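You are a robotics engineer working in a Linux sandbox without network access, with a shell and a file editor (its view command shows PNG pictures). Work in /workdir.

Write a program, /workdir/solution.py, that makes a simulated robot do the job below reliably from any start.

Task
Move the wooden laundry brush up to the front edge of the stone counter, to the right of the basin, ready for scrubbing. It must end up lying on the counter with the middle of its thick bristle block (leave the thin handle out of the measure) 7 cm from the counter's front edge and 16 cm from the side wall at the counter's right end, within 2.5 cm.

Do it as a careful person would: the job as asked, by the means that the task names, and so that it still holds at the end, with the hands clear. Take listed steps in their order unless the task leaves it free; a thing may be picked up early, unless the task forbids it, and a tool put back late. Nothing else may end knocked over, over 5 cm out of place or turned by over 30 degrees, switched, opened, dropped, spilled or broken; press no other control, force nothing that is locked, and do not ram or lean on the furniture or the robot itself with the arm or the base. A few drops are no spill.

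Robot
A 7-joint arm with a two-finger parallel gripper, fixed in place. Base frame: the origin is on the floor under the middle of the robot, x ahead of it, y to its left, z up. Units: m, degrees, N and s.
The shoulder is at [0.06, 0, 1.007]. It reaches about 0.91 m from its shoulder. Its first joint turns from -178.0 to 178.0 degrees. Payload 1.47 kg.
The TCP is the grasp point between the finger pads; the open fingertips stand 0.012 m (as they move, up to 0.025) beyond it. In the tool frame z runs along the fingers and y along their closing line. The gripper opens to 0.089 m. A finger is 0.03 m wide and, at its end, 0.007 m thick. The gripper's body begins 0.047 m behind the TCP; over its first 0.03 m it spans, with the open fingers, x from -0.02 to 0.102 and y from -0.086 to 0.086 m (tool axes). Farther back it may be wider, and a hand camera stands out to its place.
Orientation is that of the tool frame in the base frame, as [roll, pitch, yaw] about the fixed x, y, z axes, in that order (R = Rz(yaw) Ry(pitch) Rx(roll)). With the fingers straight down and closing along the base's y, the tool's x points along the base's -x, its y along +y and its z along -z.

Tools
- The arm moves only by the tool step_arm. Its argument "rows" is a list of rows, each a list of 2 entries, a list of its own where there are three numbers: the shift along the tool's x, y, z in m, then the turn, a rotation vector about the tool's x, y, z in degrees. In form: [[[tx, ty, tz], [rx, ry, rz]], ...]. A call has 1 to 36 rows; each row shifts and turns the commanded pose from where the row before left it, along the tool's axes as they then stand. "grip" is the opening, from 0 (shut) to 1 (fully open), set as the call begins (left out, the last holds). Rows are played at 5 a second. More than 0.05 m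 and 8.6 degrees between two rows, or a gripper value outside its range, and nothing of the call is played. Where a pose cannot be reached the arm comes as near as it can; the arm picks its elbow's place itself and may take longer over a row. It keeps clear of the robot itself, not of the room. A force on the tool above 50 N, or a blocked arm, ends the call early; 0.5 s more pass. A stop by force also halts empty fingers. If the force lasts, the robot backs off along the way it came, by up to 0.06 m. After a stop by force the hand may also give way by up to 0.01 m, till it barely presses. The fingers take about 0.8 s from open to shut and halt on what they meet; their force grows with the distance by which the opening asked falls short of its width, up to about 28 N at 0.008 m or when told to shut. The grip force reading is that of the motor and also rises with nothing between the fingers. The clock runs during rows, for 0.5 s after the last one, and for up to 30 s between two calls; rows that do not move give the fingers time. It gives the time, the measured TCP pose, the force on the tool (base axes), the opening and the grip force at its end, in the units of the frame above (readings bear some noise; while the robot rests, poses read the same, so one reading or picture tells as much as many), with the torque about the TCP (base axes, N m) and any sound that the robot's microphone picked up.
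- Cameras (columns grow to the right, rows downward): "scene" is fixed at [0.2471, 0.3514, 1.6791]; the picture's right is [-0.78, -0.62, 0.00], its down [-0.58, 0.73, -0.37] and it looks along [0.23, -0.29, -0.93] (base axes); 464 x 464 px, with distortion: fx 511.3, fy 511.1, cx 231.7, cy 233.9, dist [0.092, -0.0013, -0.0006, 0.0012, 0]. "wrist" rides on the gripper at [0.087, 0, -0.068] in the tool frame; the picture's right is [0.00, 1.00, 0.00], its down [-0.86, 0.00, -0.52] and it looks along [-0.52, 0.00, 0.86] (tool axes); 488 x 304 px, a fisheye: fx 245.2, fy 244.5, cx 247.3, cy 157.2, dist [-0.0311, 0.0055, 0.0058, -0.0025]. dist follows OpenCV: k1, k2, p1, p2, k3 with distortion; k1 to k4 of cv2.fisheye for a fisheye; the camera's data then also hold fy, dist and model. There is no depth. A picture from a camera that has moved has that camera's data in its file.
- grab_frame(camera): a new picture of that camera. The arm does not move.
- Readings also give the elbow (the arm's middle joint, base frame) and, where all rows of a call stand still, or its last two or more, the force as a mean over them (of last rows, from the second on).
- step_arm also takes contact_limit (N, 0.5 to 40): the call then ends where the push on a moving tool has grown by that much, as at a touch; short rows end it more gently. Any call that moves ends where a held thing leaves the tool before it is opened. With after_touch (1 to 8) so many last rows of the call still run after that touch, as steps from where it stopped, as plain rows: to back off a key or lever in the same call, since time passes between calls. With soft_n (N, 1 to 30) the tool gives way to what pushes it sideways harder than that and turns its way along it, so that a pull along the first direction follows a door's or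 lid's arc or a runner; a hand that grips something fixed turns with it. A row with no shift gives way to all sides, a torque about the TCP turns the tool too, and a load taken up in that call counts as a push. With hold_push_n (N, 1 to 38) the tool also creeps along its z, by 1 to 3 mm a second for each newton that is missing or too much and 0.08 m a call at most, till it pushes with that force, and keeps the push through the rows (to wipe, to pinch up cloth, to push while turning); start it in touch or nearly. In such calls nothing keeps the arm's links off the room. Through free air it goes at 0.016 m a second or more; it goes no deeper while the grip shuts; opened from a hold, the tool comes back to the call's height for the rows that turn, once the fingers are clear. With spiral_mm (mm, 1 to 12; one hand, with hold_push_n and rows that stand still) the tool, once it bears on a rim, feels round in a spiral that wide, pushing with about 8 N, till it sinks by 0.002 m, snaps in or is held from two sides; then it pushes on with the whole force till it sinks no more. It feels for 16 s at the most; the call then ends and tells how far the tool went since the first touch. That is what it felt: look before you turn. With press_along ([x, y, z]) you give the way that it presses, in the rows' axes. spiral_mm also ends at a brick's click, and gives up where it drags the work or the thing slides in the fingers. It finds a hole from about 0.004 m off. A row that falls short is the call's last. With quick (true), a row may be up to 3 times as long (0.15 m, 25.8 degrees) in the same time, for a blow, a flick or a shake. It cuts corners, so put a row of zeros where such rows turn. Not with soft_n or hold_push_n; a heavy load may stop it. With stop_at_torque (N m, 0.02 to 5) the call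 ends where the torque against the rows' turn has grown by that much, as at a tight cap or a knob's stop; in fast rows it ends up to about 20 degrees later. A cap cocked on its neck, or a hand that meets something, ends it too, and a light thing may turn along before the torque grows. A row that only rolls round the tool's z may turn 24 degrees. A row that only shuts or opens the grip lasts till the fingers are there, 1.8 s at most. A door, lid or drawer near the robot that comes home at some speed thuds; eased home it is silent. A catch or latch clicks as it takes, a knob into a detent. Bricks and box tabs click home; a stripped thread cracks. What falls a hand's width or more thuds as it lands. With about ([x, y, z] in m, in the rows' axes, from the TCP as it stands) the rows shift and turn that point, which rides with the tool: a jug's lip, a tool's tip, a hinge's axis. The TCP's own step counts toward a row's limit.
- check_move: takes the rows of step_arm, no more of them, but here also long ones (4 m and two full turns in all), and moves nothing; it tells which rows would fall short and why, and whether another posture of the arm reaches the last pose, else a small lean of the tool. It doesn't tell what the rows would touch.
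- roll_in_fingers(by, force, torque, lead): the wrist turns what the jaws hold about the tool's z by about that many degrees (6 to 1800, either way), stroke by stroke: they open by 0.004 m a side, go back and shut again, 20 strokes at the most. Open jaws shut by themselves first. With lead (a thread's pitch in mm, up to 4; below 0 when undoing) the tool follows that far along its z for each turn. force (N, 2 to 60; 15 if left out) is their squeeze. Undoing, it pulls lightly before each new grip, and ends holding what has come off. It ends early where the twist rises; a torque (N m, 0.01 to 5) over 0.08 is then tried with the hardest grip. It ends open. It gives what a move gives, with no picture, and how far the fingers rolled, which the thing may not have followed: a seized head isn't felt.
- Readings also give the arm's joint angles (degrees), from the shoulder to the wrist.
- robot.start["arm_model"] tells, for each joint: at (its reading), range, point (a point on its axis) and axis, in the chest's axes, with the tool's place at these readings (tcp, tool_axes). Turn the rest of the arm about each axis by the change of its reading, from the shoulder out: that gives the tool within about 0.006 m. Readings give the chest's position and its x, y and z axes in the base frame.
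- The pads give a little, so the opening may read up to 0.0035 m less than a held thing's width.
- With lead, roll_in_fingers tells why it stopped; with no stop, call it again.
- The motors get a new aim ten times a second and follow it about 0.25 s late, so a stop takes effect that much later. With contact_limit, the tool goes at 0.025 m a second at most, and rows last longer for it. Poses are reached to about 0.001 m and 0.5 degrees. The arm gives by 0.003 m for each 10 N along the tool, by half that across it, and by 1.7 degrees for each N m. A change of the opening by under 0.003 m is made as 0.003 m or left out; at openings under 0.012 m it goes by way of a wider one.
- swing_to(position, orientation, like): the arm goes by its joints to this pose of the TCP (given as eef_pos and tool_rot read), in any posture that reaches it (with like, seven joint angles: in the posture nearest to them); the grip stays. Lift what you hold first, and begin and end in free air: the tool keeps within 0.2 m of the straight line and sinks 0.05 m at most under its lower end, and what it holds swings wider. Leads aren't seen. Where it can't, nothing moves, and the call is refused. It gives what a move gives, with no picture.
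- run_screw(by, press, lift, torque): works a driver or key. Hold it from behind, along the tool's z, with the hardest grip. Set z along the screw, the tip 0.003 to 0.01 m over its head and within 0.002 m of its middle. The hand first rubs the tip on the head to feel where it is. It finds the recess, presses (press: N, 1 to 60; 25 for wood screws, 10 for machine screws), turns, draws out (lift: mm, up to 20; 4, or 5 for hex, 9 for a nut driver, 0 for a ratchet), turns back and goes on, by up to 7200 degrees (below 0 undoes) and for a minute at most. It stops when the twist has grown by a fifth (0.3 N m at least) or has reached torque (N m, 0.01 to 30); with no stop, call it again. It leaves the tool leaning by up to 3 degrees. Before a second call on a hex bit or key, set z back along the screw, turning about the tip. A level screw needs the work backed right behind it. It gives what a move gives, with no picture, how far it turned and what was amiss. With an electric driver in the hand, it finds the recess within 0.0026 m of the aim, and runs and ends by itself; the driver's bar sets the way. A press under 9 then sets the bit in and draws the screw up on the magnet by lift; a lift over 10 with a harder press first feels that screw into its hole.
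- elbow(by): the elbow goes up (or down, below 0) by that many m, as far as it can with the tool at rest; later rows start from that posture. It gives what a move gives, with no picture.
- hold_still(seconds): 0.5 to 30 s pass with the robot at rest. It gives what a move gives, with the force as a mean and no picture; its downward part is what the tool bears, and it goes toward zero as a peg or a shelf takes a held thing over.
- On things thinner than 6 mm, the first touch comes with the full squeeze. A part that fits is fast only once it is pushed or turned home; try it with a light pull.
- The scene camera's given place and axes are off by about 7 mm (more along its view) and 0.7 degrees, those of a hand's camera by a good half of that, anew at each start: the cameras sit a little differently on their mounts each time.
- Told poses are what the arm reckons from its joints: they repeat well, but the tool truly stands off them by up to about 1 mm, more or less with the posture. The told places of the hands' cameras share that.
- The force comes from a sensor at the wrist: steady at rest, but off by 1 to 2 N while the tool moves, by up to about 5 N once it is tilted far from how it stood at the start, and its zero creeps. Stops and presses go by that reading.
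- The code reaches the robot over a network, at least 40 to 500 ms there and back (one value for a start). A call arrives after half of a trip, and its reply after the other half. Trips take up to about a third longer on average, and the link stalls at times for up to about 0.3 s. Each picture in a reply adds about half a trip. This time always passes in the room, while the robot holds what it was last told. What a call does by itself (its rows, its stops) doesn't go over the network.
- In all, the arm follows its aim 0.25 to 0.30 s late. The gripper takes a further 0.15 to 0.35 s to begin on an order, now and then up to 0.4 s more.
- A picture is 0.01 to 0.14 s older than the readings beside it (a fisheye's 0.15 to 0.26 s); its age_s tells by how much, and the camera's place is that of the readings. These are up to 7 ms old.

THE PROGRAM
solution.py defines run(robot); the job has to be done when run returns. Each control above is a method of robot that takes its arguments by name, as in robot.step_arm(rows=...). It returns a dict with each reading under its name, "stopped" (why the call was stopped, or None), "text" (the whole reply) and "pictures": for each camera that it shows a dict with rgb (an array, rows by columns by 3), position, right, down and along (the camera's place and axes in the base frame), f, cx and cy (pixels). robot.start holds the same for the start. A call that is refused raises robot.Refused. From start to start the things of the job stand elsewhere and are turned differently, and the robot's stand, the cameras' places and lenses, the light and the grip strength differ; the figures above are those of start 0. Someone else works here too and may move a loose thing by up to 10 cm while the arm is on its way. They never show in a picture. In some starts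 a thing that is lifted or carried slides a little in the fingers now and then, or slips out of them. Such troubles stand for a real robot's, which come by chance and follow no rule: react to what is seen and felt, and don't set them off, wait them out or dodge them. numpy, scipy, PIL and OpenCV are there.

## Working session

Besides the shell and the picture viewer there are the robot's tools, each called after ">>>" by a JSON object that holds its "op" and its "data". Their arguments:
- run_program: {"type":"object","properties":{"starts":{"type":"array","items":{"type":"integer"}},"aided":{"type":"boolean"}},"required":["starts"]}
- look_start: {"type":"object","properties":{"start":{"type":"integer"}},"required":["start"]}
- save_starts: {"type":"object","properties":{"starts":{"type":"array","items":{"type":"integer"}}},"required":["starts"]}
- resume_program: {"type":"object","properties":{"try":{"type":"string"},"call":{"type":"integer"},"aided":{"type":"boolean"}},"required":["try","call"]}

Start 0 reads:
clock: 0.0
eef_pos: [0.3902, 0.0295, 1.0502]
tool_rot: [-179.9, 0.0, -179.8]
ft_force: [0.0, 0.0, 0.0]
moment: [0.0, 0.0, 0.0]
grip_width: 0.0888
finger_force: 0.0
joint angles: [73.5, -49.3, -45.7, 127.8, -32.9, 91.1, -141.1]
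elbow: [0.0399, -0.2012, 1.226]
chest position: [0.0, 0.0001, 1.007]
chest axes: [[1.0, 0.0004, 0.0], [-0.0004, 1.0, 0.0], [0.0, 0.0, 1.0]]
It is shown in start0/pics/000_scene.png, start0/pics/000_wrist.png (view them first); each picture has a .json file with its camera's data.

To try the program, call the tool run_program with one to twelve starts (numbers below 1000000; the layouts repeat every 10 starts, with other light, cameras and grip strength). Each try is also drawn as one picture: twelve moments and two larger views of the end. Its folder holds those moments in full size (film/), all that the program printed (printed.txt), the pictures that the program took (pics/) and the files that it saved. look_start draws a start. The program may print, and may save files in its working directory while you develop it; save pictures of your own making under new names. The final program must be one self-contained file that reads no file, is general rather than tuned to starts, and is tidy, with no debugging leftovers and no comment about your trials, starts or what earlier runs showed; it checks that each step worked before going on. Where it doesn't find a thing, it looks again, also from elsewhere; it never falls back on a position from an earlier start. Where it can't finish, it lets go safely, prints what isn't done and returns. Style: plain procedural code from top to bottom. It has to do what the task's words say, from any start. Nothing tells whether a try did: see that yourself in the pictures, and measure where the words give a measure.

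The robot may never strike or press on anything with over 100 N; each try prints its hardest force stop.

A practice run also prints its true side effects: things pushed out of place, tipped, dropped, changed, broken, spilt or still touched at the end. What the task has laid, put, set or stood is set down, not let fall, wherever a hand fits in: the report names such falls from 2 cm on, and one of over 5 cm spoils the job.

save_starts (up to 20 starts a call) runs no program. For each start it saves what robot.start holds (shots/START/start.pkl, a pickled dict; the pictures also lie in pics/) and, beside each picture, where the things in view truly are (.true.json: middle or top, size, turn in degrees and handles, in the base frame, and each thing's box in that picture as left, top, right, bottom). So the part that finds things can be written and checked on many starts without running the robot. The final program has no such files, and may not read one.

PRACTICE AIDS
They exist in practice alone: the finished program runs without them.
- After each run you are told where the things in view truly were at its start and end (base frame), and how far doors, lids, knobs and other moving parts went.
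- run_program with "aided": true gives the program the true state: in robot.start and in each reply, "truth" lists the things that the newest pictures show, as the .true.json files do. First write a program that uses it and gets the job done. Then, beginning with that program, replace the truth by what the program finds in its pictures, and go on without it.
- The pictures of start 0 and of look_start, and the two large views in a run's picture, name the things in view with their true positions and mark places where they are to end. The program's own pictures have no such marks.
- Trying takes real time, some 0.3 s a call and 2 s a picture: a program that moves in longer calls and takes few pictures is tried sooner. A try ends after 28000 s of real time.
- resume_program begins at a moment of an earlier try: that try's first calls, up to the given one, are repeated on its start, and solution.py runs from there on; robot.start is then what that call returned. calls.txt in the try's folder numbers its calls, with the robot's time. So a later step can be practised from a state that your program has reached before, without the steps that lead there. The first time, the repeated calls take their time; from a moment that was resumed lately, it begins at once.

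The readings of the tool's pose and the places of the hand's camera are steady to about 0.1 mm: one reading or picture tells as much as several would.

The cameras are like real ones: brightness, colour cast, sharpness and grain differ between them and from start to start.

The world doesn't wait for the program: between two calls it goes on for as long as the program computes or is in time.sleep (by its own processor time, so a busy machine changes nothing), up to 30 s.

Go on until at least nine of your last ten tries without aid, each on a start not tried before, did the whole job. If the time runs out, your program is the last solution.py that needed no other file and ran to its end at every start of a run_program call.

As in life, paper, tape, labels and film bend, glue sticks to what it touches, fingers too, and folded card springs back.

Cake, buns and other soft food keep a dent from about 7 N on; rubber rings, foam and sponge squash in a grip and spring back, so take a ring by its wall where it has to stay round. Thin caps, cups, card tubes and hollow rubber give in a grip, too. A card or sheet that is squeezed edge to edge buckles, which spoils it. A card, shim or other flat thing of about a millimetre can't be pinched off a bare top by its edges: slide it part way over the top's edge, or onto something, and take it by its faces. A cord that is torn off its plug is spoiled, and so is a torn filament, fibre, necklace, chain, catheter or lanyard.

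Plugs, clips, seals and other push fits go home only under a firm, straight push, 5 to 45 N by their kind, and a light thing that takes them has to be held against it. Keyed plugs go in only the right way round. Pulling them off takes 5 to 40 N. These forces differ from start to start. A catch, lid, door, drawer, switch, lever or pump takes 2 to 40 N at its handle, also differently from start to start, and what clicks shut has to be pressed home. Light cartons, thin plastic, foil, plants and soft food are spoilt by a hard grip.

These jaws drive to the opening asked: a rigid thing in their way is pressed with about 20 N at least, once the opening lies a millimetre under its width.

View /workdir/start0/pics/000_scene.png

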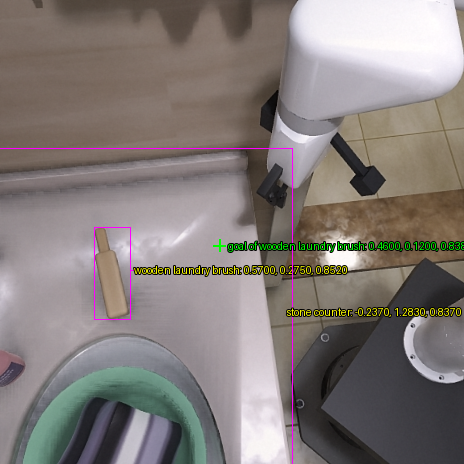

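View /workdir/start0/pics/000_wrist.png

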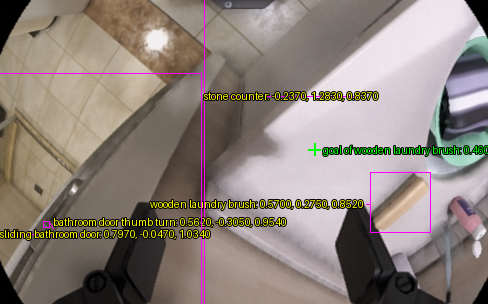

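```bash
cd /workdir; ls -laR . | head -50; for f in start0/pics/*.json; do echo $f; cat $f; echo; done; cat solution.py; nproc; free -g; python3 -c "import cv2, scipy, numpy; print(cv2.__version__, scipy.__version__, numpy.__version__)"; pip list 2>/dev/null
```

```text
.:
total 16
drwxr-xr-x  4 agent agent 4096 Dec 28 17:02 .
drwxr-xr-x 22 root  root  4096 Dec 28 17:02 ..
drwxr-xr-x  2 agent agent 4096 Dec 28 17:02 pics
drwxr-xr-x  3 agent agent 4096 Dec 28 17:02 start0

./pics:
total 8
drwxr-xr-x 2 agent agent 4096 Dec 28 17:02 .
drwxr-xr-x 4 agent agent 4096 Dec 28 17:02 ..

./start0:
total 12
drwxr-xr-x 3 agent agent 4096 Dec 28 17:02 .
drwxr-xr-x 4 agent agent 4096 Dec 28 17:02 ..
drwxr-xr-x 2 agent agent 4096 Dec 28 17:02 pics

./start0/pics:
total 480
drwxr-xr-x 2 agent agent   4096 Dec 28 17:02 .
drwxr-xr-x 3 agent agent   4096 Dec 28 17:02 ..
-rw-r--r-- 1 agent agent    275 Jan  1  1970 000_scene.json
-rw-r--r-- 1 agent agent 262337 Jan  1  1970 000_scene.png
-rw-r--r-- 1 agent agent    273 Jan  1  1970 000_wrist.json
-rw-r--r-- 1 agent agent 205953 Jan  1  1970 000_wrist.png
start0/pics/000_scene.json
{"position": [0.2471, 0.3514, 1.6791], "right": [-0.7813, -0.6241, 0.0], "down": [-0.5795, 0.7255, -0.3711], "along": [0.2316, -0.29, -0.9286], "f": 511.3, "cx": 231.7, "cy": 233.9, "fy": 511.1, "dist": [0.092, -0.0013, -0.0006, 0.0012, 0], "model": "radial", "age_s": 0.054}
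start0/pics/000_wrist.json
{"position": [0.3033, 0.0291, 1.1173], "right": [-0.0025, 1.0, -0.0025], "down": [0.8565, 0.0034, 0.5161], "along": [0.5162, -0.0008, -0.8565], "f": 245.2, "cx": 247.3, "cy": 157.2, "fy": 244.5, "dist": [-0.0311, 0.0055, 0.0058, -0.0025], "model": "fisheye", "age_s": 0.22}
2
               total        used        free      shared  buff/cache   available
Mem:               3           0           3           0           0           3
Swap:              0           0           0
4.12.0 1.16.1 2.3.5cat: solution.py: No such file or directory
```

>>> {"op": "save_starts", "data": {"starts": [0,1,2,3,4,5,6,7,8,9,10,11,12,13,14,15,16,17,18,19]}}

```text
shots/0: start.pkl, pics/000_scene.true.json, pics/000_wrist.true.json
shots/1: start.pkl, pics/000_scene.true.json, pics/000_wrist.true.json
shots/2: start.pkl, pics/000_scene.true.json, pics/000_wrist.true.json
shots/3: start.pkl, pics/000_scene.true.json, pics/000_wrist.true.json
shots/4: start.pkl, pics/000_scene.true.json, pics/000_wrist.true.json
shots/5: start.pkl, pics/000_scene.true.json, pics/000_wrist.true.json
shots/6: start.pkl, pics/000_scene.true.json, pics/000_wrist.true.json
shots/7: start.pkl, pics/000_scene.true.json, pics/000_wrist.true.json
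shots/8: start.pkl, pics/000_scene.true.json, pics/000_wrist.true.json
shots/9: start.pkl, pics/000_scene.true.json, pics/000_wrist.true.json
shots/10: start.pkl, pics/000_scene.true.json, pics/000_wrist.true.json
shots/11: start.pkl, pics/000_scene.true.json, pics/000_wrist.true.json
shots/12: start.pkl, pics/000_scene.true.json, pics/000_wrist.true.json
shots/13: start.pkl, pics/000_scene.true.json, pics/000_wrist.true.json
shots/14: start.pkl, pics/000_scene.true.json, pics/000_wrist.true.json
shots/15: start.pkl, pics/000_scene.true.json, pics/000_wrist.true.json
shots/16: start.pkl, pics/000_scene.true.json, pics/000_wrist.true.json
shots/17: start.pkl, pics/000_scene.true.json, pics/000_wrist.true.json
shots/18: start.pkl, pics/000_scene.true.json, pics/000_wrist.true.json
shots/19: start.pkl, pics/000_scene.true.json, pics/000_wrist.true.json
```

>>> {"op": "look_start", "data": {"start": 1}}

```text
clock: 0.0
eef_pos: [0.3871, 0.2533, 1.0715]
tool_rot: [180.0, 0.0, -180.0]
ft_force: [0.0, 0.0, 0.0]
moment: [0.0, 0.0, 0.0]
grip_width: 0.0888
finger_force: 0.0
joint angles: [41.3, -12.7, -3.2, 113.1, -0.7, 79.5, -141.6]
elbow: [0.0519, -0.0109, 1.304]
chest position: [-0.0001, 0.0001, 1.007]
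chest axes: [[1.0, 0.0004, 0.0], [-0.0004, 1.0, 0.0], [0.0, 0.0, 1.0]]
pictures: runs/002_start1/pics/000_scene.png, runs/002_start1/pics/000_wrist.png
```

```bash
cd /workdir; ls -R shots/0; cat shots/0/pics/*.true.json; python3 -c "
import pickle
d=pickle.load(open('shots/0/start.pkl','rb'))
for k,v in d.items():
    if k=='pictures':
        for c,p in v.items():
            print(c,{kk:(vv if kk!='rgb' else vv.shape) for kk,vv in p.items()})
    else: print(k,repr(v))
"
python3 -c "
import pickle,numpy as np,cv2
S=[];W=[]
for i in range(20):
    d=pickle.load(open(f'shots/{i}/start.pkl','rb'))
    print(i,d['eef_pos'],d['tool_rot'],[ (c,p['rgb'].shape,p['position'],p['f']) for c,p in d['pictures'].items()])
"

```

```text
shots/0:
pics
start.pkl

shots/0/pics:
000_scene.json
000_scene.png
000_scene.true.json
000_wrist.json
000_wrist.png
000_wrist.true.json
{"time_s": 0.0, "things": [{"name": "wooden laundry brush", "centre": [0.57, 0.275, 0.852], "size": [0.16, 0.034, 0.034], "yaw": -35.0, "tilt": 0, "foot_top_z": [0.835, 0.869], "box": [94, 227, 130, 319]}, {"name": "stone counter", "centre": [-0.237, 1.283, 0.837], "size": [2.95, 0.8, 0.099], "yaw": -45.0, "tilt": 0, "foot_top_z": [0.788, 0.887], "box": [-6, 148, 292, 472]}, {"name": "bathroom door thumb turn", "centre": [0.562, -0.305, 0.954], "handles": [[0.574, -0.322, 0.946]], "moves": "turns", "axis": [-0.71, 0.71, 0.0], "pivot": [0.548, -0.296, 0.946], "now": 90.0, "shut_open": [0.0, 90.0]}, {"name": "sliding bathroom door", "centre": [0.797, -0.047, 1.034], "handles": [[0.539, -0.304, 1.0]], "moves": "slides", "axis": [0.71, 0.71, 0.0], "now": 0.658, "shut_open": [0.0, 0.658]}]}{"time_s": 0.0, "things": [{"name": "wooden laundry brush", "centre": [0.57, 0.275, 0.852], "size": [0.16, 0.034, 0.034], "yaw": -35.0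, "tilt": 0, "foot_top_z": [0.835, 0.869], "box": [370, 172, 430, 232]}, {"name": "stone counter", "centre": [-0.237, 1.283, 0.837], "size": [2.95, 0.8, 0.099], "yaw": -45.0, "tilt": 0, "foot_top_z": [0.788, 0.887], "box": [204, -107, 509, 304]}, {"name": "bathroom door thumb turn", "centre": [0.562, -0.305, 0.954], "handles": [[0.574, -0.322, 0.946]], "moves": "turns", "axis": [-0.71, 0.71, 0.0], "pivot": [0.548, -0.296, 0.946], "now": 90.0, "shut_open": [0.0, 90.0], "box": [43, 221, 49, 227]}, {"name": "sliding bathroom door", "centre": [0.797, -0.047, 1.034], "handles": [[0.539, -0.304, 1.0]], "moves": "slides", "axis": [0.71, 0.71, 0.0], "now": 0.658, "shut_open": [0.0, 0.658], "box": [-21, 73, 201, 374]}]}stopped None
text 'clock: 0.0\neef_pos: [0.3902, 0.0295, 1.0502]\ntool_rot: [-179.9, 0.0, -179.8]\nft_force: [0.0, 0.0, 0.0]\nmoment: [0.0, 0.0, 0.0]\ngrip_width: 0.0888\nfinger_force: 0.0\njoint angles: [73.5, -49.3, -45.7, 127.8, -32.9, 91.1, -141.1]\nelbow: [0.0399, -0.2012, 1.226]\nchest position: [0.0, 0.0001, 1.007]\nchest axes: [[1.0, 0.0004, 0.0], [-0.0004, 1.0, 0.0], [0.0, 0.0, 1.0]]'
clock 0.0
eef_pos [0.3902, 0.0295, 1.0502]
tool_rot [-179.9, 0.0, -179.8]
ft_force [0.0, 0.0, 0.0]
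moment [0.0, 0.0, 0.0]
grip_width 0.0888
finger_force 0.0
joint angles [73.5, -49.3, -45.7, 127.8, -32.9, 91.1, -141.1]
elbow [0.0399, -0.2012, 1.226]
chest position [0.0, 0.0001, 1.007]
chest axes [[1.0, 0.0004, 0.0], [-0.0004, 1.0, 0.0], [0.0, 0.0, 1.0]]
scene {'position': array([0.2471, 0.3514, 1.6791]), 'right': array([-0.7813, -0.6241,  0.    ]), 'down': array([-0.5795,  0.7255, -0.3711]), 'along': array([ 0.2316, -0.29  , -0.9286]), 'f': 511.3, 'cx': 231.7, 'cy': 233.9, 'fy': 511.1, 'dist': array([ 0.092 , -0.0013, -0.0006,  0.0012,  0.    ]), 'model': 'radial', 'age_s': 0.054, 'rgb': (464, 464, 3)}
wrist {'position': array([0.3033, 0.0291, 1.1173]), 'right': array([-0.0025,  1.    , -0.0025]), 'down': array([0.8565, 0.0034, 0.5161]), 'along': array([ 5.162e-01, -8.000e-04, -8.565e-01]), 'f': 245.2, 'cx': 247.3, 'cy': 157.2, 'fy': 244.5, 'dist': array([-0.0311,  0.0055,  0.0058, -0.0025]), 'model': 'fisheye', 'age_s': 0.22, 'rgb': (304, 488, 3)}
arm_model {'at': [73.52, -49.25, -45.69, 127.84, -32.93, 91.09, -141.07], 'range': [[-175.0, 175.0], [-116.0, 118.0], [-175.0, 175.0], [-3.0, 181.0], [-175.0, 175.0], [-95.0, 178.0], [-175.0, 175.0]], 'point': [[0.06, 0.0, 0.0], [0.06, 0.0, 0.0], [-0.003, -0.2129, 0.1912], [0.0398, -0.2006, 0.219], [0.3312, -0.0179, 0.2901], [0.3312, -0.0179, 0.2901], [0.3902, 0.0298, 0.193]], 'axis': [[0.0, 0.0, 1.0], [-0.9589, 0.2838, 0.0], [-0.215, -0.7265, 0.6527], [-0.5372, 0.6461, 0.5421], [0.776, 0.6305, 0.0175], [-0.6306, 0.7761, -0.0017], [-0.0001, -0.0023, -1.0]], 'slides': [False, False, False, False, False, False, False], 'tcp': [0.3902, 0.0294, 0.0432], 'tool_axes': [[-1.0, -0.0028, 0.0001], [-0.0028, 1.0, -0.0023], [-0.0001, -0.0023, -1.0]]}
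0 [0.3902, 0.0295, 1.0502] [-179.9, 0.0, -179.8] [('scene', (464, 464, 3), array([0.2471, 0.3514, 1.6791]), 511.3), ('wrist', (304, 488, 3), array([0.3033, 0.0291, 1.1173]), 245.2)]
1 [0.3871, 0.2533, 1.0715] [180.0, 0.0, -180.0] [('scene', (464, 464, 3), array([ 0.3589, -0.0124,  1.7512]), 570.3), ('wrist', (304, 488, 3), array([0.3001, 0.2536, 1.1388]), 245.2)]
2 [0.3288, 0.4209, 1.14] [180.0, 0.0, -180.0] [('scene', (464, 464, 3), array([ 0.4182, -0.067 ,  1.7794]), 613.8), ('wrist', (304, 488, 3), array([0.2418, 0.4209, 1.2073]), 245.2)]
3 [0.4381, 0.0872, 1.0836] [-180.0, 0.0, -180.0] [('scene', (464, 464, 3), array([0.4877, 0.1472, 1.7219]), 613.8), ('wrist', (304, 488, 3), array([0.3521, 0.0872, 1.1509]), 245.2)]
4 [0.4165, 0.1107, 1.0657] [-179.9, -0.1, 179.9] [('scene', (464, 464, 3), array([0.4284, 0.1773, 2.0975]), 613.8), ('wrist', (304, 488, 3), array([0.3299, 0.1105, 1.133 ]), 245.2)]
5 [0.3459, 0.3735, 1.0784] [180.0, 0.0, -179.9] [('scene', (464, 464, 3), array([0.334 , 0.0366, 1.7627]), 549.7), ('wrist', (304, 488, 3), array([0.2588, 0.3737, 1.1457]), 245.2)]
6 [0.1922, 0.4126, 1.116] [180.0, 0.0, 180.0] [('scene', (464, 464, 3), array([0.3097, 0.4063, 1.7567]), 576.3), ('wrist', (304, 488, 3), array([0.1056, 0.413 , 1.1828]), 245.2)]
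7 [0.4026, 0.1795, 1.0536] [-180.0, 0.0, -179.9] [('scene', (464, 464, 3), array([0.4994, 0.3566, 2.0453]), 613.8), ('wrist', (304, 488, 3), array([0.316 , 0.1789, 1.1207]), 245.2)]
8 [0.2763, 0.1623, 1.1038] [179.9, -0.1, 179.9] [('scene', (464, 464, 3), array([0.1121, 0.1321, 1.7118]), 470.9), ('wrist', (304, 488, 3), array([0.1899, 0.1619, 1.1712]), 245.2)]
9 [0.3692, -0.0773, 1.1051] [-180.0, 0.0, -180.0] [('scene', (464, 464, 3), array([ 0.5369, -0.2621,  1.7215]), 497.2), ('wrist', (304, 488, 3), array([ 0.2829, -0.077 ,  1.1724]), 245.2)]
10 [0.3126, -0.0722, 1.1353] [180.0, 0.0, 180.0] [('scene', (464, 464, 3), array([0.3176, 0.2226, 1.7232]), 525.1), ('wrist', (304, 488, 3), array([ 0.2254, -0.0723,  1.2029]), 245.2)]
11 [0.3124, -0.0703, 1.1399] [-180.0, -0.1, -179.9] [('scene', (464, 464, 3), array([0.6151, 0.2958, 1.7204]), 472.9), ('wrist', (304, 488, 3), array([ 0.2253, -0.0703,  1.2074]), 245.2)]
12 [0.4133, -0.238, 1.0599] [-180.0, -0.1, -179.9] [('scene', (464, 464, 3), array([0.5681, 0.1974, 1.7367]), 613.8), ('wrist', (304, 488, 3), array([ 0.3272, -0.2374,  1.1273]), 245.2)]
13 [0.4632, -0.0474, 1.0522] [-179.9, 0.0, 179.9] [('scene', (464, 464, 3), array([0.4971, 0.2788, 2.0528]), 613.8), ('wrist', (304, 488, 3), array([ 0.3775, -0.0477,  1.1175]), 245.2)]
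14 [0.3884, -0.0509, 1.1072] [-180.0, 0.0, -180.0] [('scene', (464, 464, 3), array([0.691 , 0.2816, 1.7076]), 515.2), ('wrist', (304, 488, 3), array([ 0.3023, -0.0514,  1.1746]), 245.2)]
15 [0.3457, 0.3784, 1.1392] [180.0, 0.0, -180.0] [('scene', (464, 464, 3), array([0.2761, 0.0579, 1.761 ]), 569.8), ('wrist', (304, 488, 3), array([0.2586, 0.3787, 1.2064]), 245.2)]
16 [0.2783, 0.2757, 1.0734] [180.0, 0.0, 180.0] [('scene', (464, 464, 3), array([-0.1096,  0.489 ,  2.0365]), 613.8), ('wrist', (304, 488, 3), array([0.1913, 0.2763, 1.1405]), 245.2)]
17 [0.2321, 0.3643, 1.0856] [180.0, 0.0, -179.9] [('scene', (464, 464, 3), array([0.3888, 0.2182, 1.7764]), 613.8), ('wrist', (304, 488, 3), array([0.1459, 0.3643, 1.1528]), 245.2)]
18 [0.3639, 0.1441, 1.0819] [-180.0, -0.1, -180.0] [('scene', (464, 464, 3), array([0.1138, 0.3847, 1.744 ]), 454.1), ('wrist', (304, 488, 3), array([0.2792, 0.1438, 1.1464]), 245.2)]
19 [0.388, 0.05, 1.1191] [180.0, 0.0, 180.0] [('scene', (464, 464, 3), array([ 0.4863, -0.2796,  1.755 ]), 613.8), ('wrist', (304, 488, 3), array([0.3021, 0.0499, 1.1863]), 245.2)]
```

View /workdir/runs/002_start1/pics/000_scene.png

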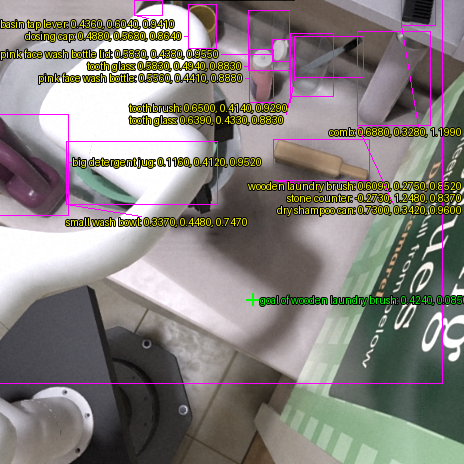

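View /workdir/runs/002_start1/pics/000_wrist.png

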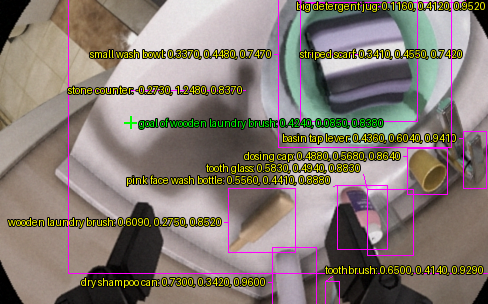

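```bash
cd /workdir; mkdir -p dev; python3 -c "
import pickle,numpy as np,cv2,json
for a in (0,10):
  for b in (0,1):
    S=[];W=[]
    for i in range(a+5*b,a+5*b+5):
        d=pickle.load(open(f'shots/{i}/start.pkl','rb'))
        s=d['pictures']['scene']['rgb'][:,:,::-1].copy(); w=d['pictures']['wrist']['rgb'][:,:,::-1].copy()
        t=np.zeros((464+304,488,3),np.uint8); t[:464,:464]=s; t[464:]=w
        cv2.putText(t,str(i),(5,20),0,0.7,(0,0,255),2)
        S.append(t)
    S.append(S[0]*0)
    cv2.imwrite(f'dev/sheet{a+5*b}.png',np.vstack([np.hstack(S[:3]),np.hstack(S[3:])]))
for i in range(20):
    T={}
    for c in ('scene','wrist'):
        for t in json.load(open(f'shots/{i}/pics/000_{c}.true.json'))['things']: T[t['name']]=t
    print(i)
    for n,t in T.items():
        if i<3 or n in('wooden laundry brush','stone counter'): print('   ',n,t['centre'],t.get('size'),t.get('yaw'),t.get('tilt'),t.get('foot_top_z'))
"

```

```text
0
    wooden laundry brush [0.57, 0.275, 0.852] [0.16, 0.034, 0.034] -35.0 0 [0.835, 0.869]
    stone counter [-0.237, 1.283, 0.837] [2.95, 0.8, 0.099] -45.0 0 [0.788, 0.887]
    bathroom door thumb turn [0.562, -0.305, 0.954] None None None None
    sliding bathroom door [0.797, -0.047, 1.034] None None None None
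1
    wooden laundry brush [0.609, 0.275, 0.852] [0.16, 0.034, 0.034] -35.0 0 [0.835, 0.869]
    stone counter [-0.273, 1.248, 0.837] [2.95, 0.8, 0.099] -45.0 0 [0.788, 0.887]
    pink face wash bottle lid [0.583, 0.438, 0.955] None None None None
    pink face wash bottle [0.556, 0.441, 0.888] [0.05, 0.034, 0.107] -95.0 0 [0.835, 0.942]
    big detergent jug [0.116, 0.412, 0.952] [0.19, 0.088, 0.234] -52.0 0 [0.835, 1.069]
    comb [0.688, 0.328, 1.199] [0.09, 0.03, 0.009] 60.0 0 [1.195, 1.204]
    toothbrush [0.65, 0.414, 0.929] [0.19, 0.012, 0.016] -47.0 85 [0.841, 1.018]
    tooth glass [0.583, 0.494, 0.883] [0.066, 0.063, 0.095] -45.0 0 [0.835, 0.93]
    dry shampoo can [0.73, 0.342, 0.96] [0.052, 0.052, 0.25] 65.0 0 [0.835, 1.085]
    basin tap lever [0.436, 0.604, 0.941] None None None None
    striped scarf [0.341, 0.455, 0.742] None None None None
    small wash bowl [0.337, 0.448, 0.747] [0.28, 0.273, 0.114] -45.0 0 [0.69, 0.804]
    dosing cap [0.488, 0.568, 0.864] [0.056, 0.053, 0.057] -45.0 0 [0.835, 0.892]
2
    wooden laundry brush [0.678, 0.155, 0.852] [0.16, 0.034, 0.034] -35.0 0 [0.835, 0.869]
    stone counter [-0.167, 1.213, 0.837] [2.95, 0.8, 0.099] -45.0 0 [0.788, 0.887]
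    detergent jug cap [0.204, 0.4, 1.076] [0.064, 0.064, 0.04] -52.0 0 [1.056, 1.096]
    big detergent jug [0.222, 0.377, 0.952] [0.19, 0.088, 0.234] -52.0 0 [0.835, 1.069]
    spray can cap [0.116, 0.552, 0.968] [0.049, 0.047, 0.042] 115.0 0 [0.947, 0.989]
    face mist nozzle [0.116, 0.552, 0.964] None None None None
    basin tap lever [0.542, 0.569, 0.941] None None None None
    spray can [0.116, 0.552, 0.895] [0.049, 0.049, 0.119] 115.0 0 [0.835, 0.954]
    pink face wash bottle lid [0.681, 0.411, 0.955] None None None None
    dosing cap [0.587, 0.54, 0.864] [0.056, 0.053, 0.057] -45.0 0 [0.835, 0.892]
    pink face wash bottle [0.655, 0.413, 0.888] [0.05, 0.034, 0.107] -95.0 0 [0.835, 0.942]
    striped scarf [0.447, 0.42, 0.742] None None None None
    small wash bowl [0.443, 0.412, 0.747] [0.28, 0.273, 0.114] -45.0 0 [0.69, 0.804]
    tooth glass [0.681, 0.467, 0.883] [0.066, 0.063, 0.095] -45.0 0 [0.835, 0.93]
3
    wooden laundry brush [0.633, 0.139, 0.852] [0.16, 0.034, 0.034] -35.0 0 [0.835, 0.869]
    stone counter [-0.202, 1.177, 0.837] [2.95, 0.8, 0.099] -45.0 0 [0.788, 0.887]
4
    wooden laundry brush [0.688, 0.216, 0.852] [0.16, 0.034, 0.034] -35.0 0 [0.835, 0.869]
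    stone counter [-0.202, 1.248, 0.837] [2.95, 0.8, 0.099] -45.0 0 [0.788, 0.887]
5
    wooden laundry brush [0.582, 0.185, 0.852] [0.16, 0.034, 0.034] -35.0 0 [0.835, 0.869]
    stone counter [-0.237, 1.213, 0.837] [2.95, 0.8, 0.099] -45.0 0 [0.788, 0.887]
6
    wooden laundry brush [0.292, 0.571, 0.852] [0.16, 0.034, 0.034] 10.0 0 [0.835, 0.869]
    stone counter [-1.025, 0.64, 0.837] [2.95, 0.8, 0.099] 0.0 0 [0.788, 0.887]
7
    wooden laundry brush [0.548, 0.221, 0.852] [0.16, 0.034, 0.034] -35.0 0 [0.835, 0.869]
    stone counter [-0.237, 1.213, 0.837] [2.95, 0.8, 0.099] -45.0 0 [0.788, 0.887]
8
    wooden laundry brush [0.341, 0.566, 0.852] [0.16, 0.034, 0.034] 10.0 0 [0.835, 0.869]
    stone counter [-1.025, 0.64, 0.837] [2.95, 0.8, 0.099] 0.0 0 [0.788, 0.887]
9
    wooden laundry brush [0.539, -0.241, 0.852] [0.16, 0.034, 0.034] -80.0 0 [0.835, 0.869]
    stone counter [0.64, 1.025, 0.837] [2.95, 0.8, 0.099] -90.0 0 [0.788, 0.887]
10
    wooden laundry brush [0.57, 0.275, 0.852] [0.16, 0.034, 0.034] -35.0 0 [0.835, 0.869]
    stone counter [-0.237, 1.283, 0.837] [2.95, 0.8, 0.099] -45.0 0 [0.788, 0.887]
11
    wooden laundry brush [0.609, 0.275, 0.852] [0.16, 0.034, 0.034] -35.0 0 [0.835, 0.869]
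    stone counter [-0.273, 1.248, 0.837] [2.95, 0.8, 0.099] -45.0 0 [0.788, 0.887]
12
    wooden laundry brush [0.678, 0.155, 0.852] [0.16, 0.034, 0.034] -35.0 0 [0.835, 0.869]
    stone counter [-0.167, 1.213, 0.837] [2.95, 0.8, 0.099] -45.0 0 [0.788, 0.887]
13
    wooden laundry brush [0.633, 0.139, 0.852] [0.16, 0.034, 0.034] -35.0 0 [0.835, 0.869]
    stone counter [-0.202, 1.177, 0.837] [2.95, 0.8, 0.099] -45.0 0 [0.788, 0.887]
14
    wooden laundry brush [0.688, 0.216, 0.852] [0.16, 0.034, 0.034] -35.0 0 [0.835, 0.869]
    stone counter [-0.202, 1.248, 0.837] [2.95, 0.8, 0.099] -45.0 0 [0.788, 0.887]
15
    wooden laundry brush [0.583, 0.185, 0.852] [0.16, 0.034, 0.034] -35.0 0 [0.835, 0.869]
    stone counter [-0.237, 1.213, 0.837] [2.95, 0.8, 0.099] -45.0 0 [0.788, 0.887]
16
    wooden laundry brush [0.292, 0.571, 0.852] [0.16, 0.034, 0.034] 10.0 0 [0.835, 0.869]
    stone counter [-1.025, 0.64, 0.837] [2.95, 0.8, 0.099] 0.0 0 [0.788, 0.887]
17
    wooden laundry brush [0.548, 0.221, 0.852] [0.16, 0.034, 0.034] -35.0 0 [0.835, 0.869]
    stone counter [-0.237, 1.213, 0.837] [2.95, 0.8, 0.099] -45.0 0 [0.788, 0.887]
18
    wooden laundry brush [0.341, 0.566, 0.852] [0.16, 0.034, 0.034] 10.0 0 [0.835, 0.869]
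    stone counter [-1.025, 0.64, 0.837] [2.95, 0.8, 0.099] 0.0 0 [0.788, 0.887]
19
    wooden laundry brush [0.539, -0.241, 0.852] [0.16, 0.034, 0.034] -80.0 0 [0.835, 0.869]
    stone counter [0.64, 1.025, 0.837] [2.95, 0.8, 0.099] -90.0 0 [0.788, 0.887]
```

View /workdir/dev/sheet0.png

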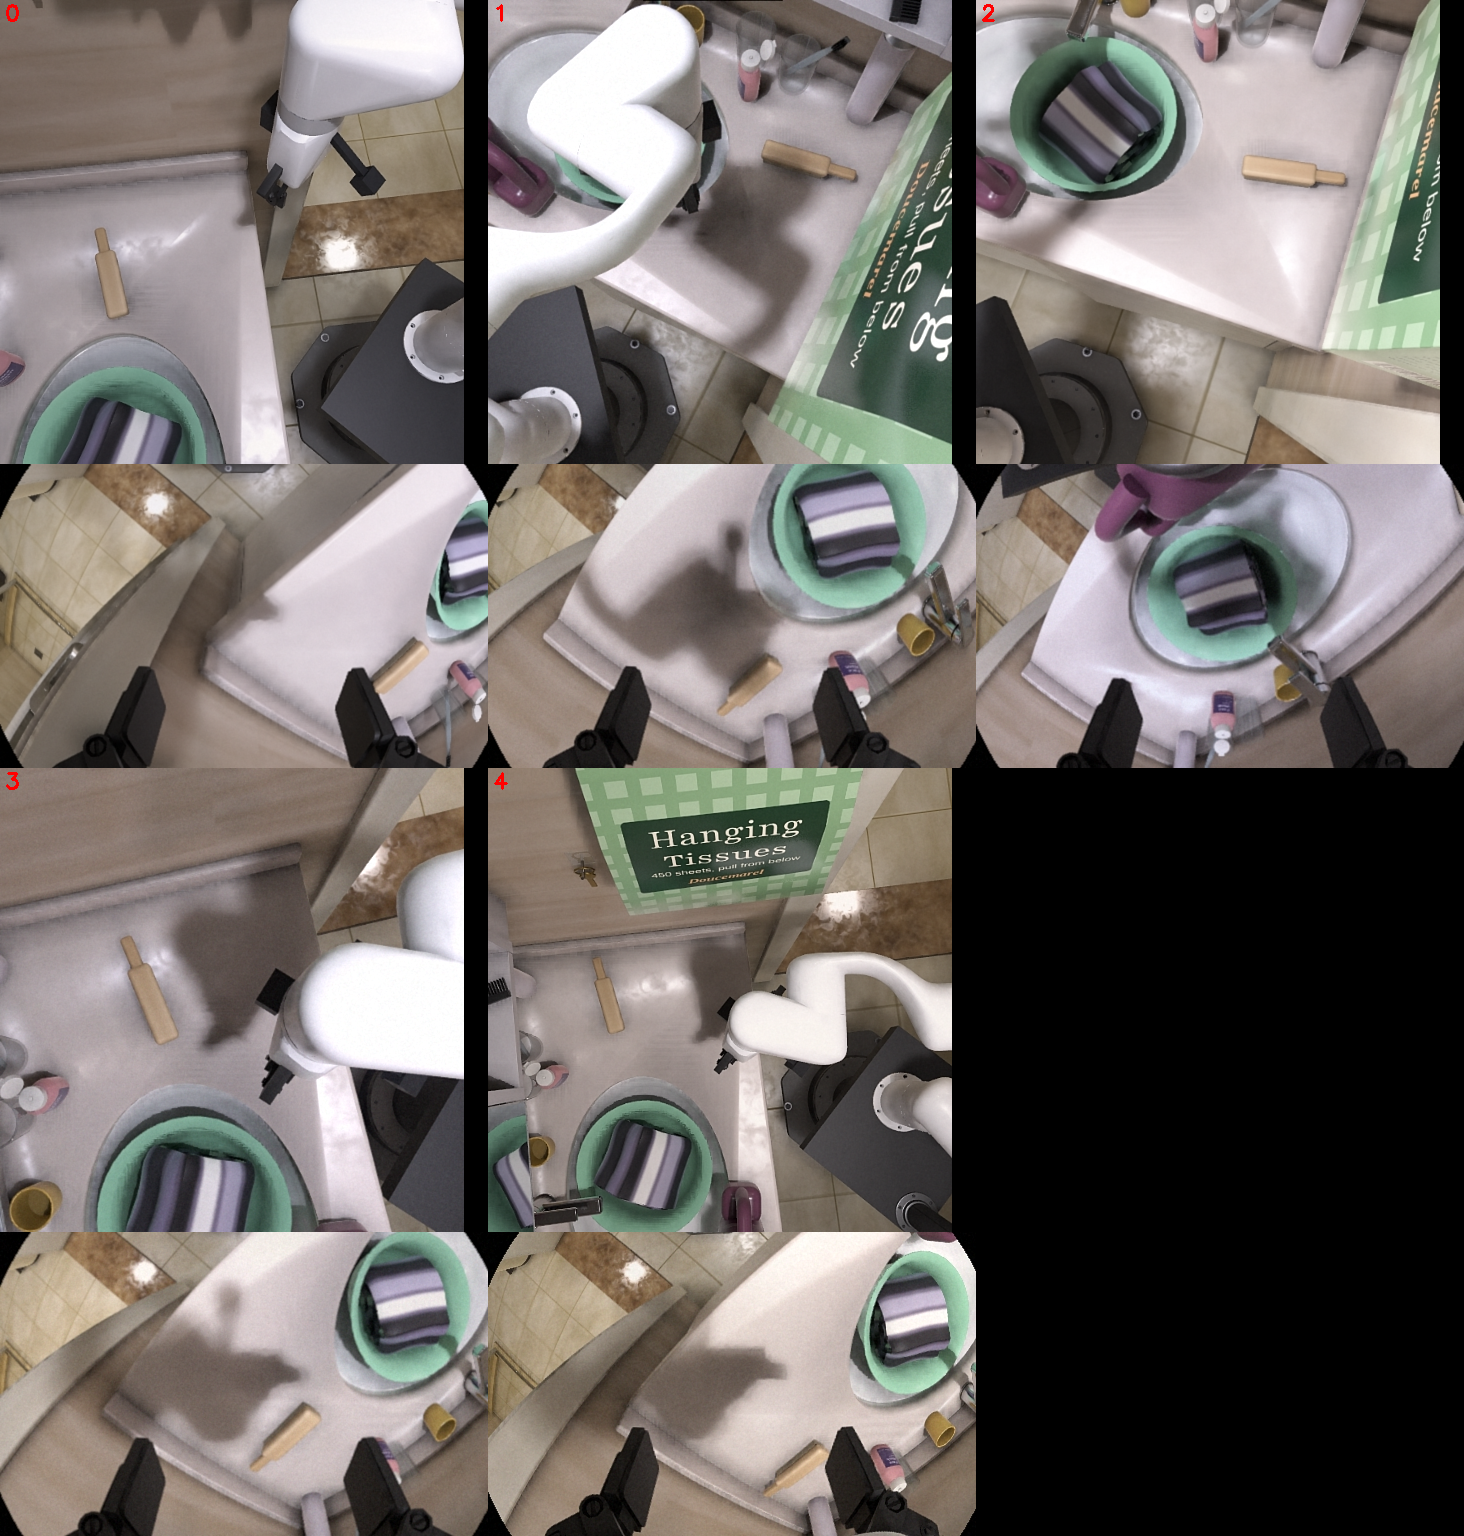

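View /workdir/dev/sheet5.png

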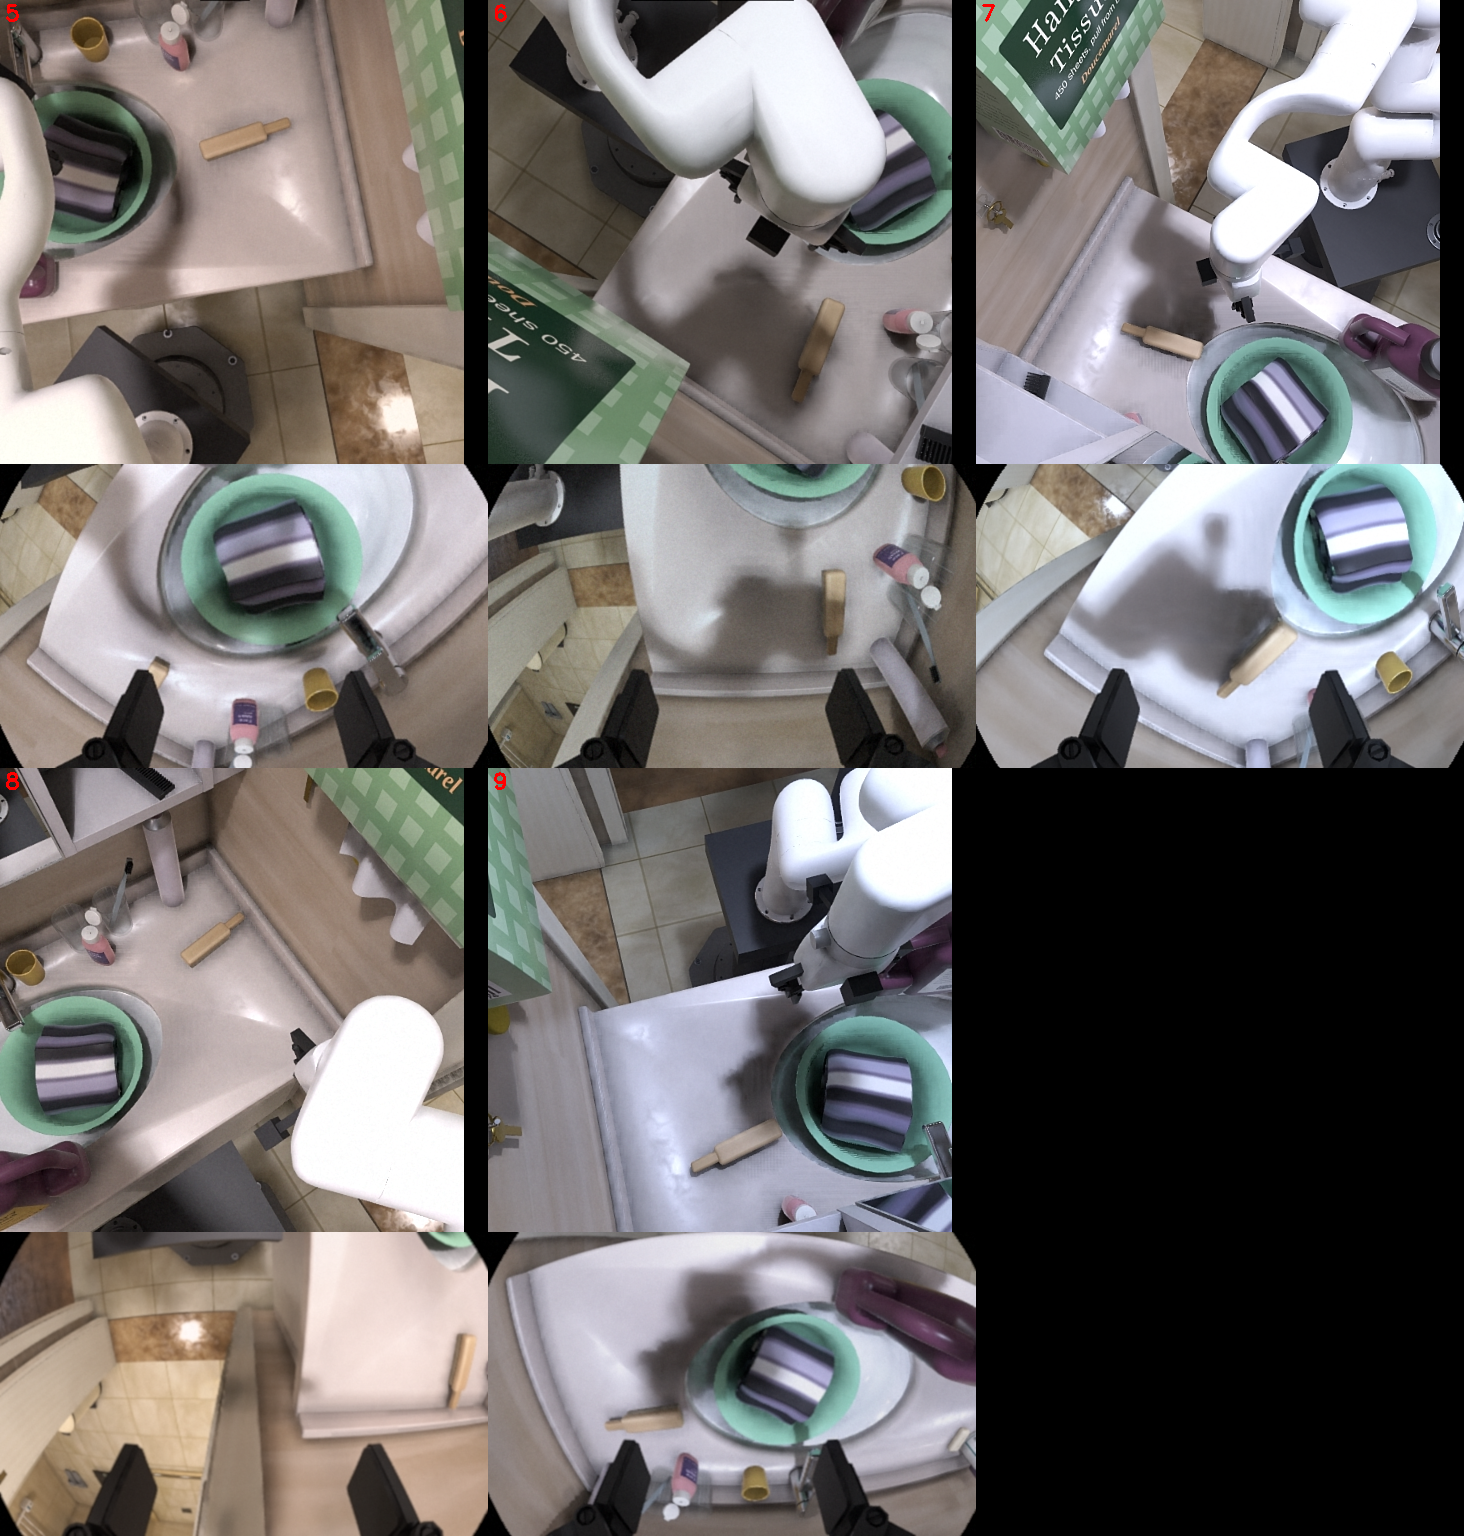

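>>> {"op": "save_starts", "data": {"starts": [20,21,22,23,24,25,26,27,28,29,30,31,32,33,34,35,36,37,38,39]}}

```text
shots/20: start.pkl, pics/000_scene.true.json, pics/000_wrist.true.json
shots/21: start.pkl, pics/000_scene.true.json, pics/000_wrist.true.json
shots/22: start.pkl, pics/000_scene.true.json, pics/000_wrist.true.json
shots/23: start.pkl, pics/000_scene.true.json, pics/000_wrist.true.json
shots/24: start.pkl, pics/000_scene.true.json, pics/000_wrist.true.json
shots/25: start.pkl, pics/000_scene.true.json, pics/000_wrist.true.json
shots/26: start.pkl, pics/000_scene.true.json, pics/000_wrist.true.json
shots/27: start.pkl, pics/000_scene.true.json, pics/000_wrist.true.json
shots/28: start.pkl, pics/000_scene.true.json, pics/000_wrist.true.json
shots/29: start.pkl, pics/000_scene.true.json, pics/000_wrist.true.json
shots/30: start.pkl, pics/000_scene.true.json, pics/000_wrist.true.json
shots/31: start.pkl, pics/000_scene.true.json, pics/000_wrist.true.json
shots/32: start.pkl, pics/000_scene.true.json, pics/000_wrist.true.json
shots/33: start.pkl, pics/000_scene.true.json, pics/000_wrist.true.json
shots/34: start.pkl, pics/000_scene.true.json, pics/000_wrist.true.json
shots/35: start.pkl, pics/000_scene.true.json, pics/000_wrist.true.json
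shots/36: start.pkl, pics/000_scene.true.json, pics/000_wrist.true.json
shots/37: start.pkl, pics/000_scene.true.json, pics/000_wrist.true.json
shots/38: start.pkl, pics/000_scene.true.json, pics/000_wrist.true.json
shots/39: start.pkl, pics/000_scene.true.json, pics/000_wrist.true.json
```

>>> {"op": "save_starts", "data": {"starts": [40,41,42,43,44,45,46,47,48,49,50,51,52,53,54,55,56,57,58,59]}}

```text
shots/40: start.pkl, pics/000_scene.true.json, pics/000_wrist.true.json
shots/41: start.pkl, pics/000_scene.true.json, pics/000_wrist.true.json
shots/42: start.pkl, pics/000_scene.true.json, pics/000_wrist.true.json
shots/43: start.pkl, pics/000_scene.true.json, pics/000_wrist.true.json
shots/44: start.pkl, pics/000_scene.true.json, pics/000_wrist.true.json
shots/45: start.pkl, pics/000_scene.true.json, pics/000_wrist.true.json
shots/46: start.pkl, pics/000_scene.true.json, pics/000_wrist.true.json
shots/47: start.pkl, pics/000_scene.true.json, pics/000_wrist.true.json
shots/48: start.pkl, pics/000_scene.true.json, pics/000_wrist.true.json
shots/49: start.pkl, pics/000_scene.true.json, pics/000_wrist.true.json
shots/50: start.pkl, pics/000_scene.true.json, pics/000_wrist.true.json
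shots/51: start.pkl, pics/000_scene.true.json, pics/000_wrist.true.json
shots/52: start.pkl, pics/000_scene.true.json, pics/000_wrist.true.json
shots/53: start.pkl, pics/000_scene.true.json, pics/000_wrist.true.json
shots/54: start.pkl, pics/000_scene.true.json, pics/000_wrist.true.json
shots/55: start.pkl, pics/000_scene.true.json, pics/000_wrist.true.json
shots/56: start.pkl, pics/000_scene.true.json, pics/000_wrist.true.json
shots/57: start.pkl, pics/000_scene.true.json, pics/000_wrist.true.json
shots/58: start.pkl, pics/000_scene.true.json, pics/000_wrist.true.json
shots/59: start.pkl, pics/000_scene.true.json, pics/000_wrist.true.json
```

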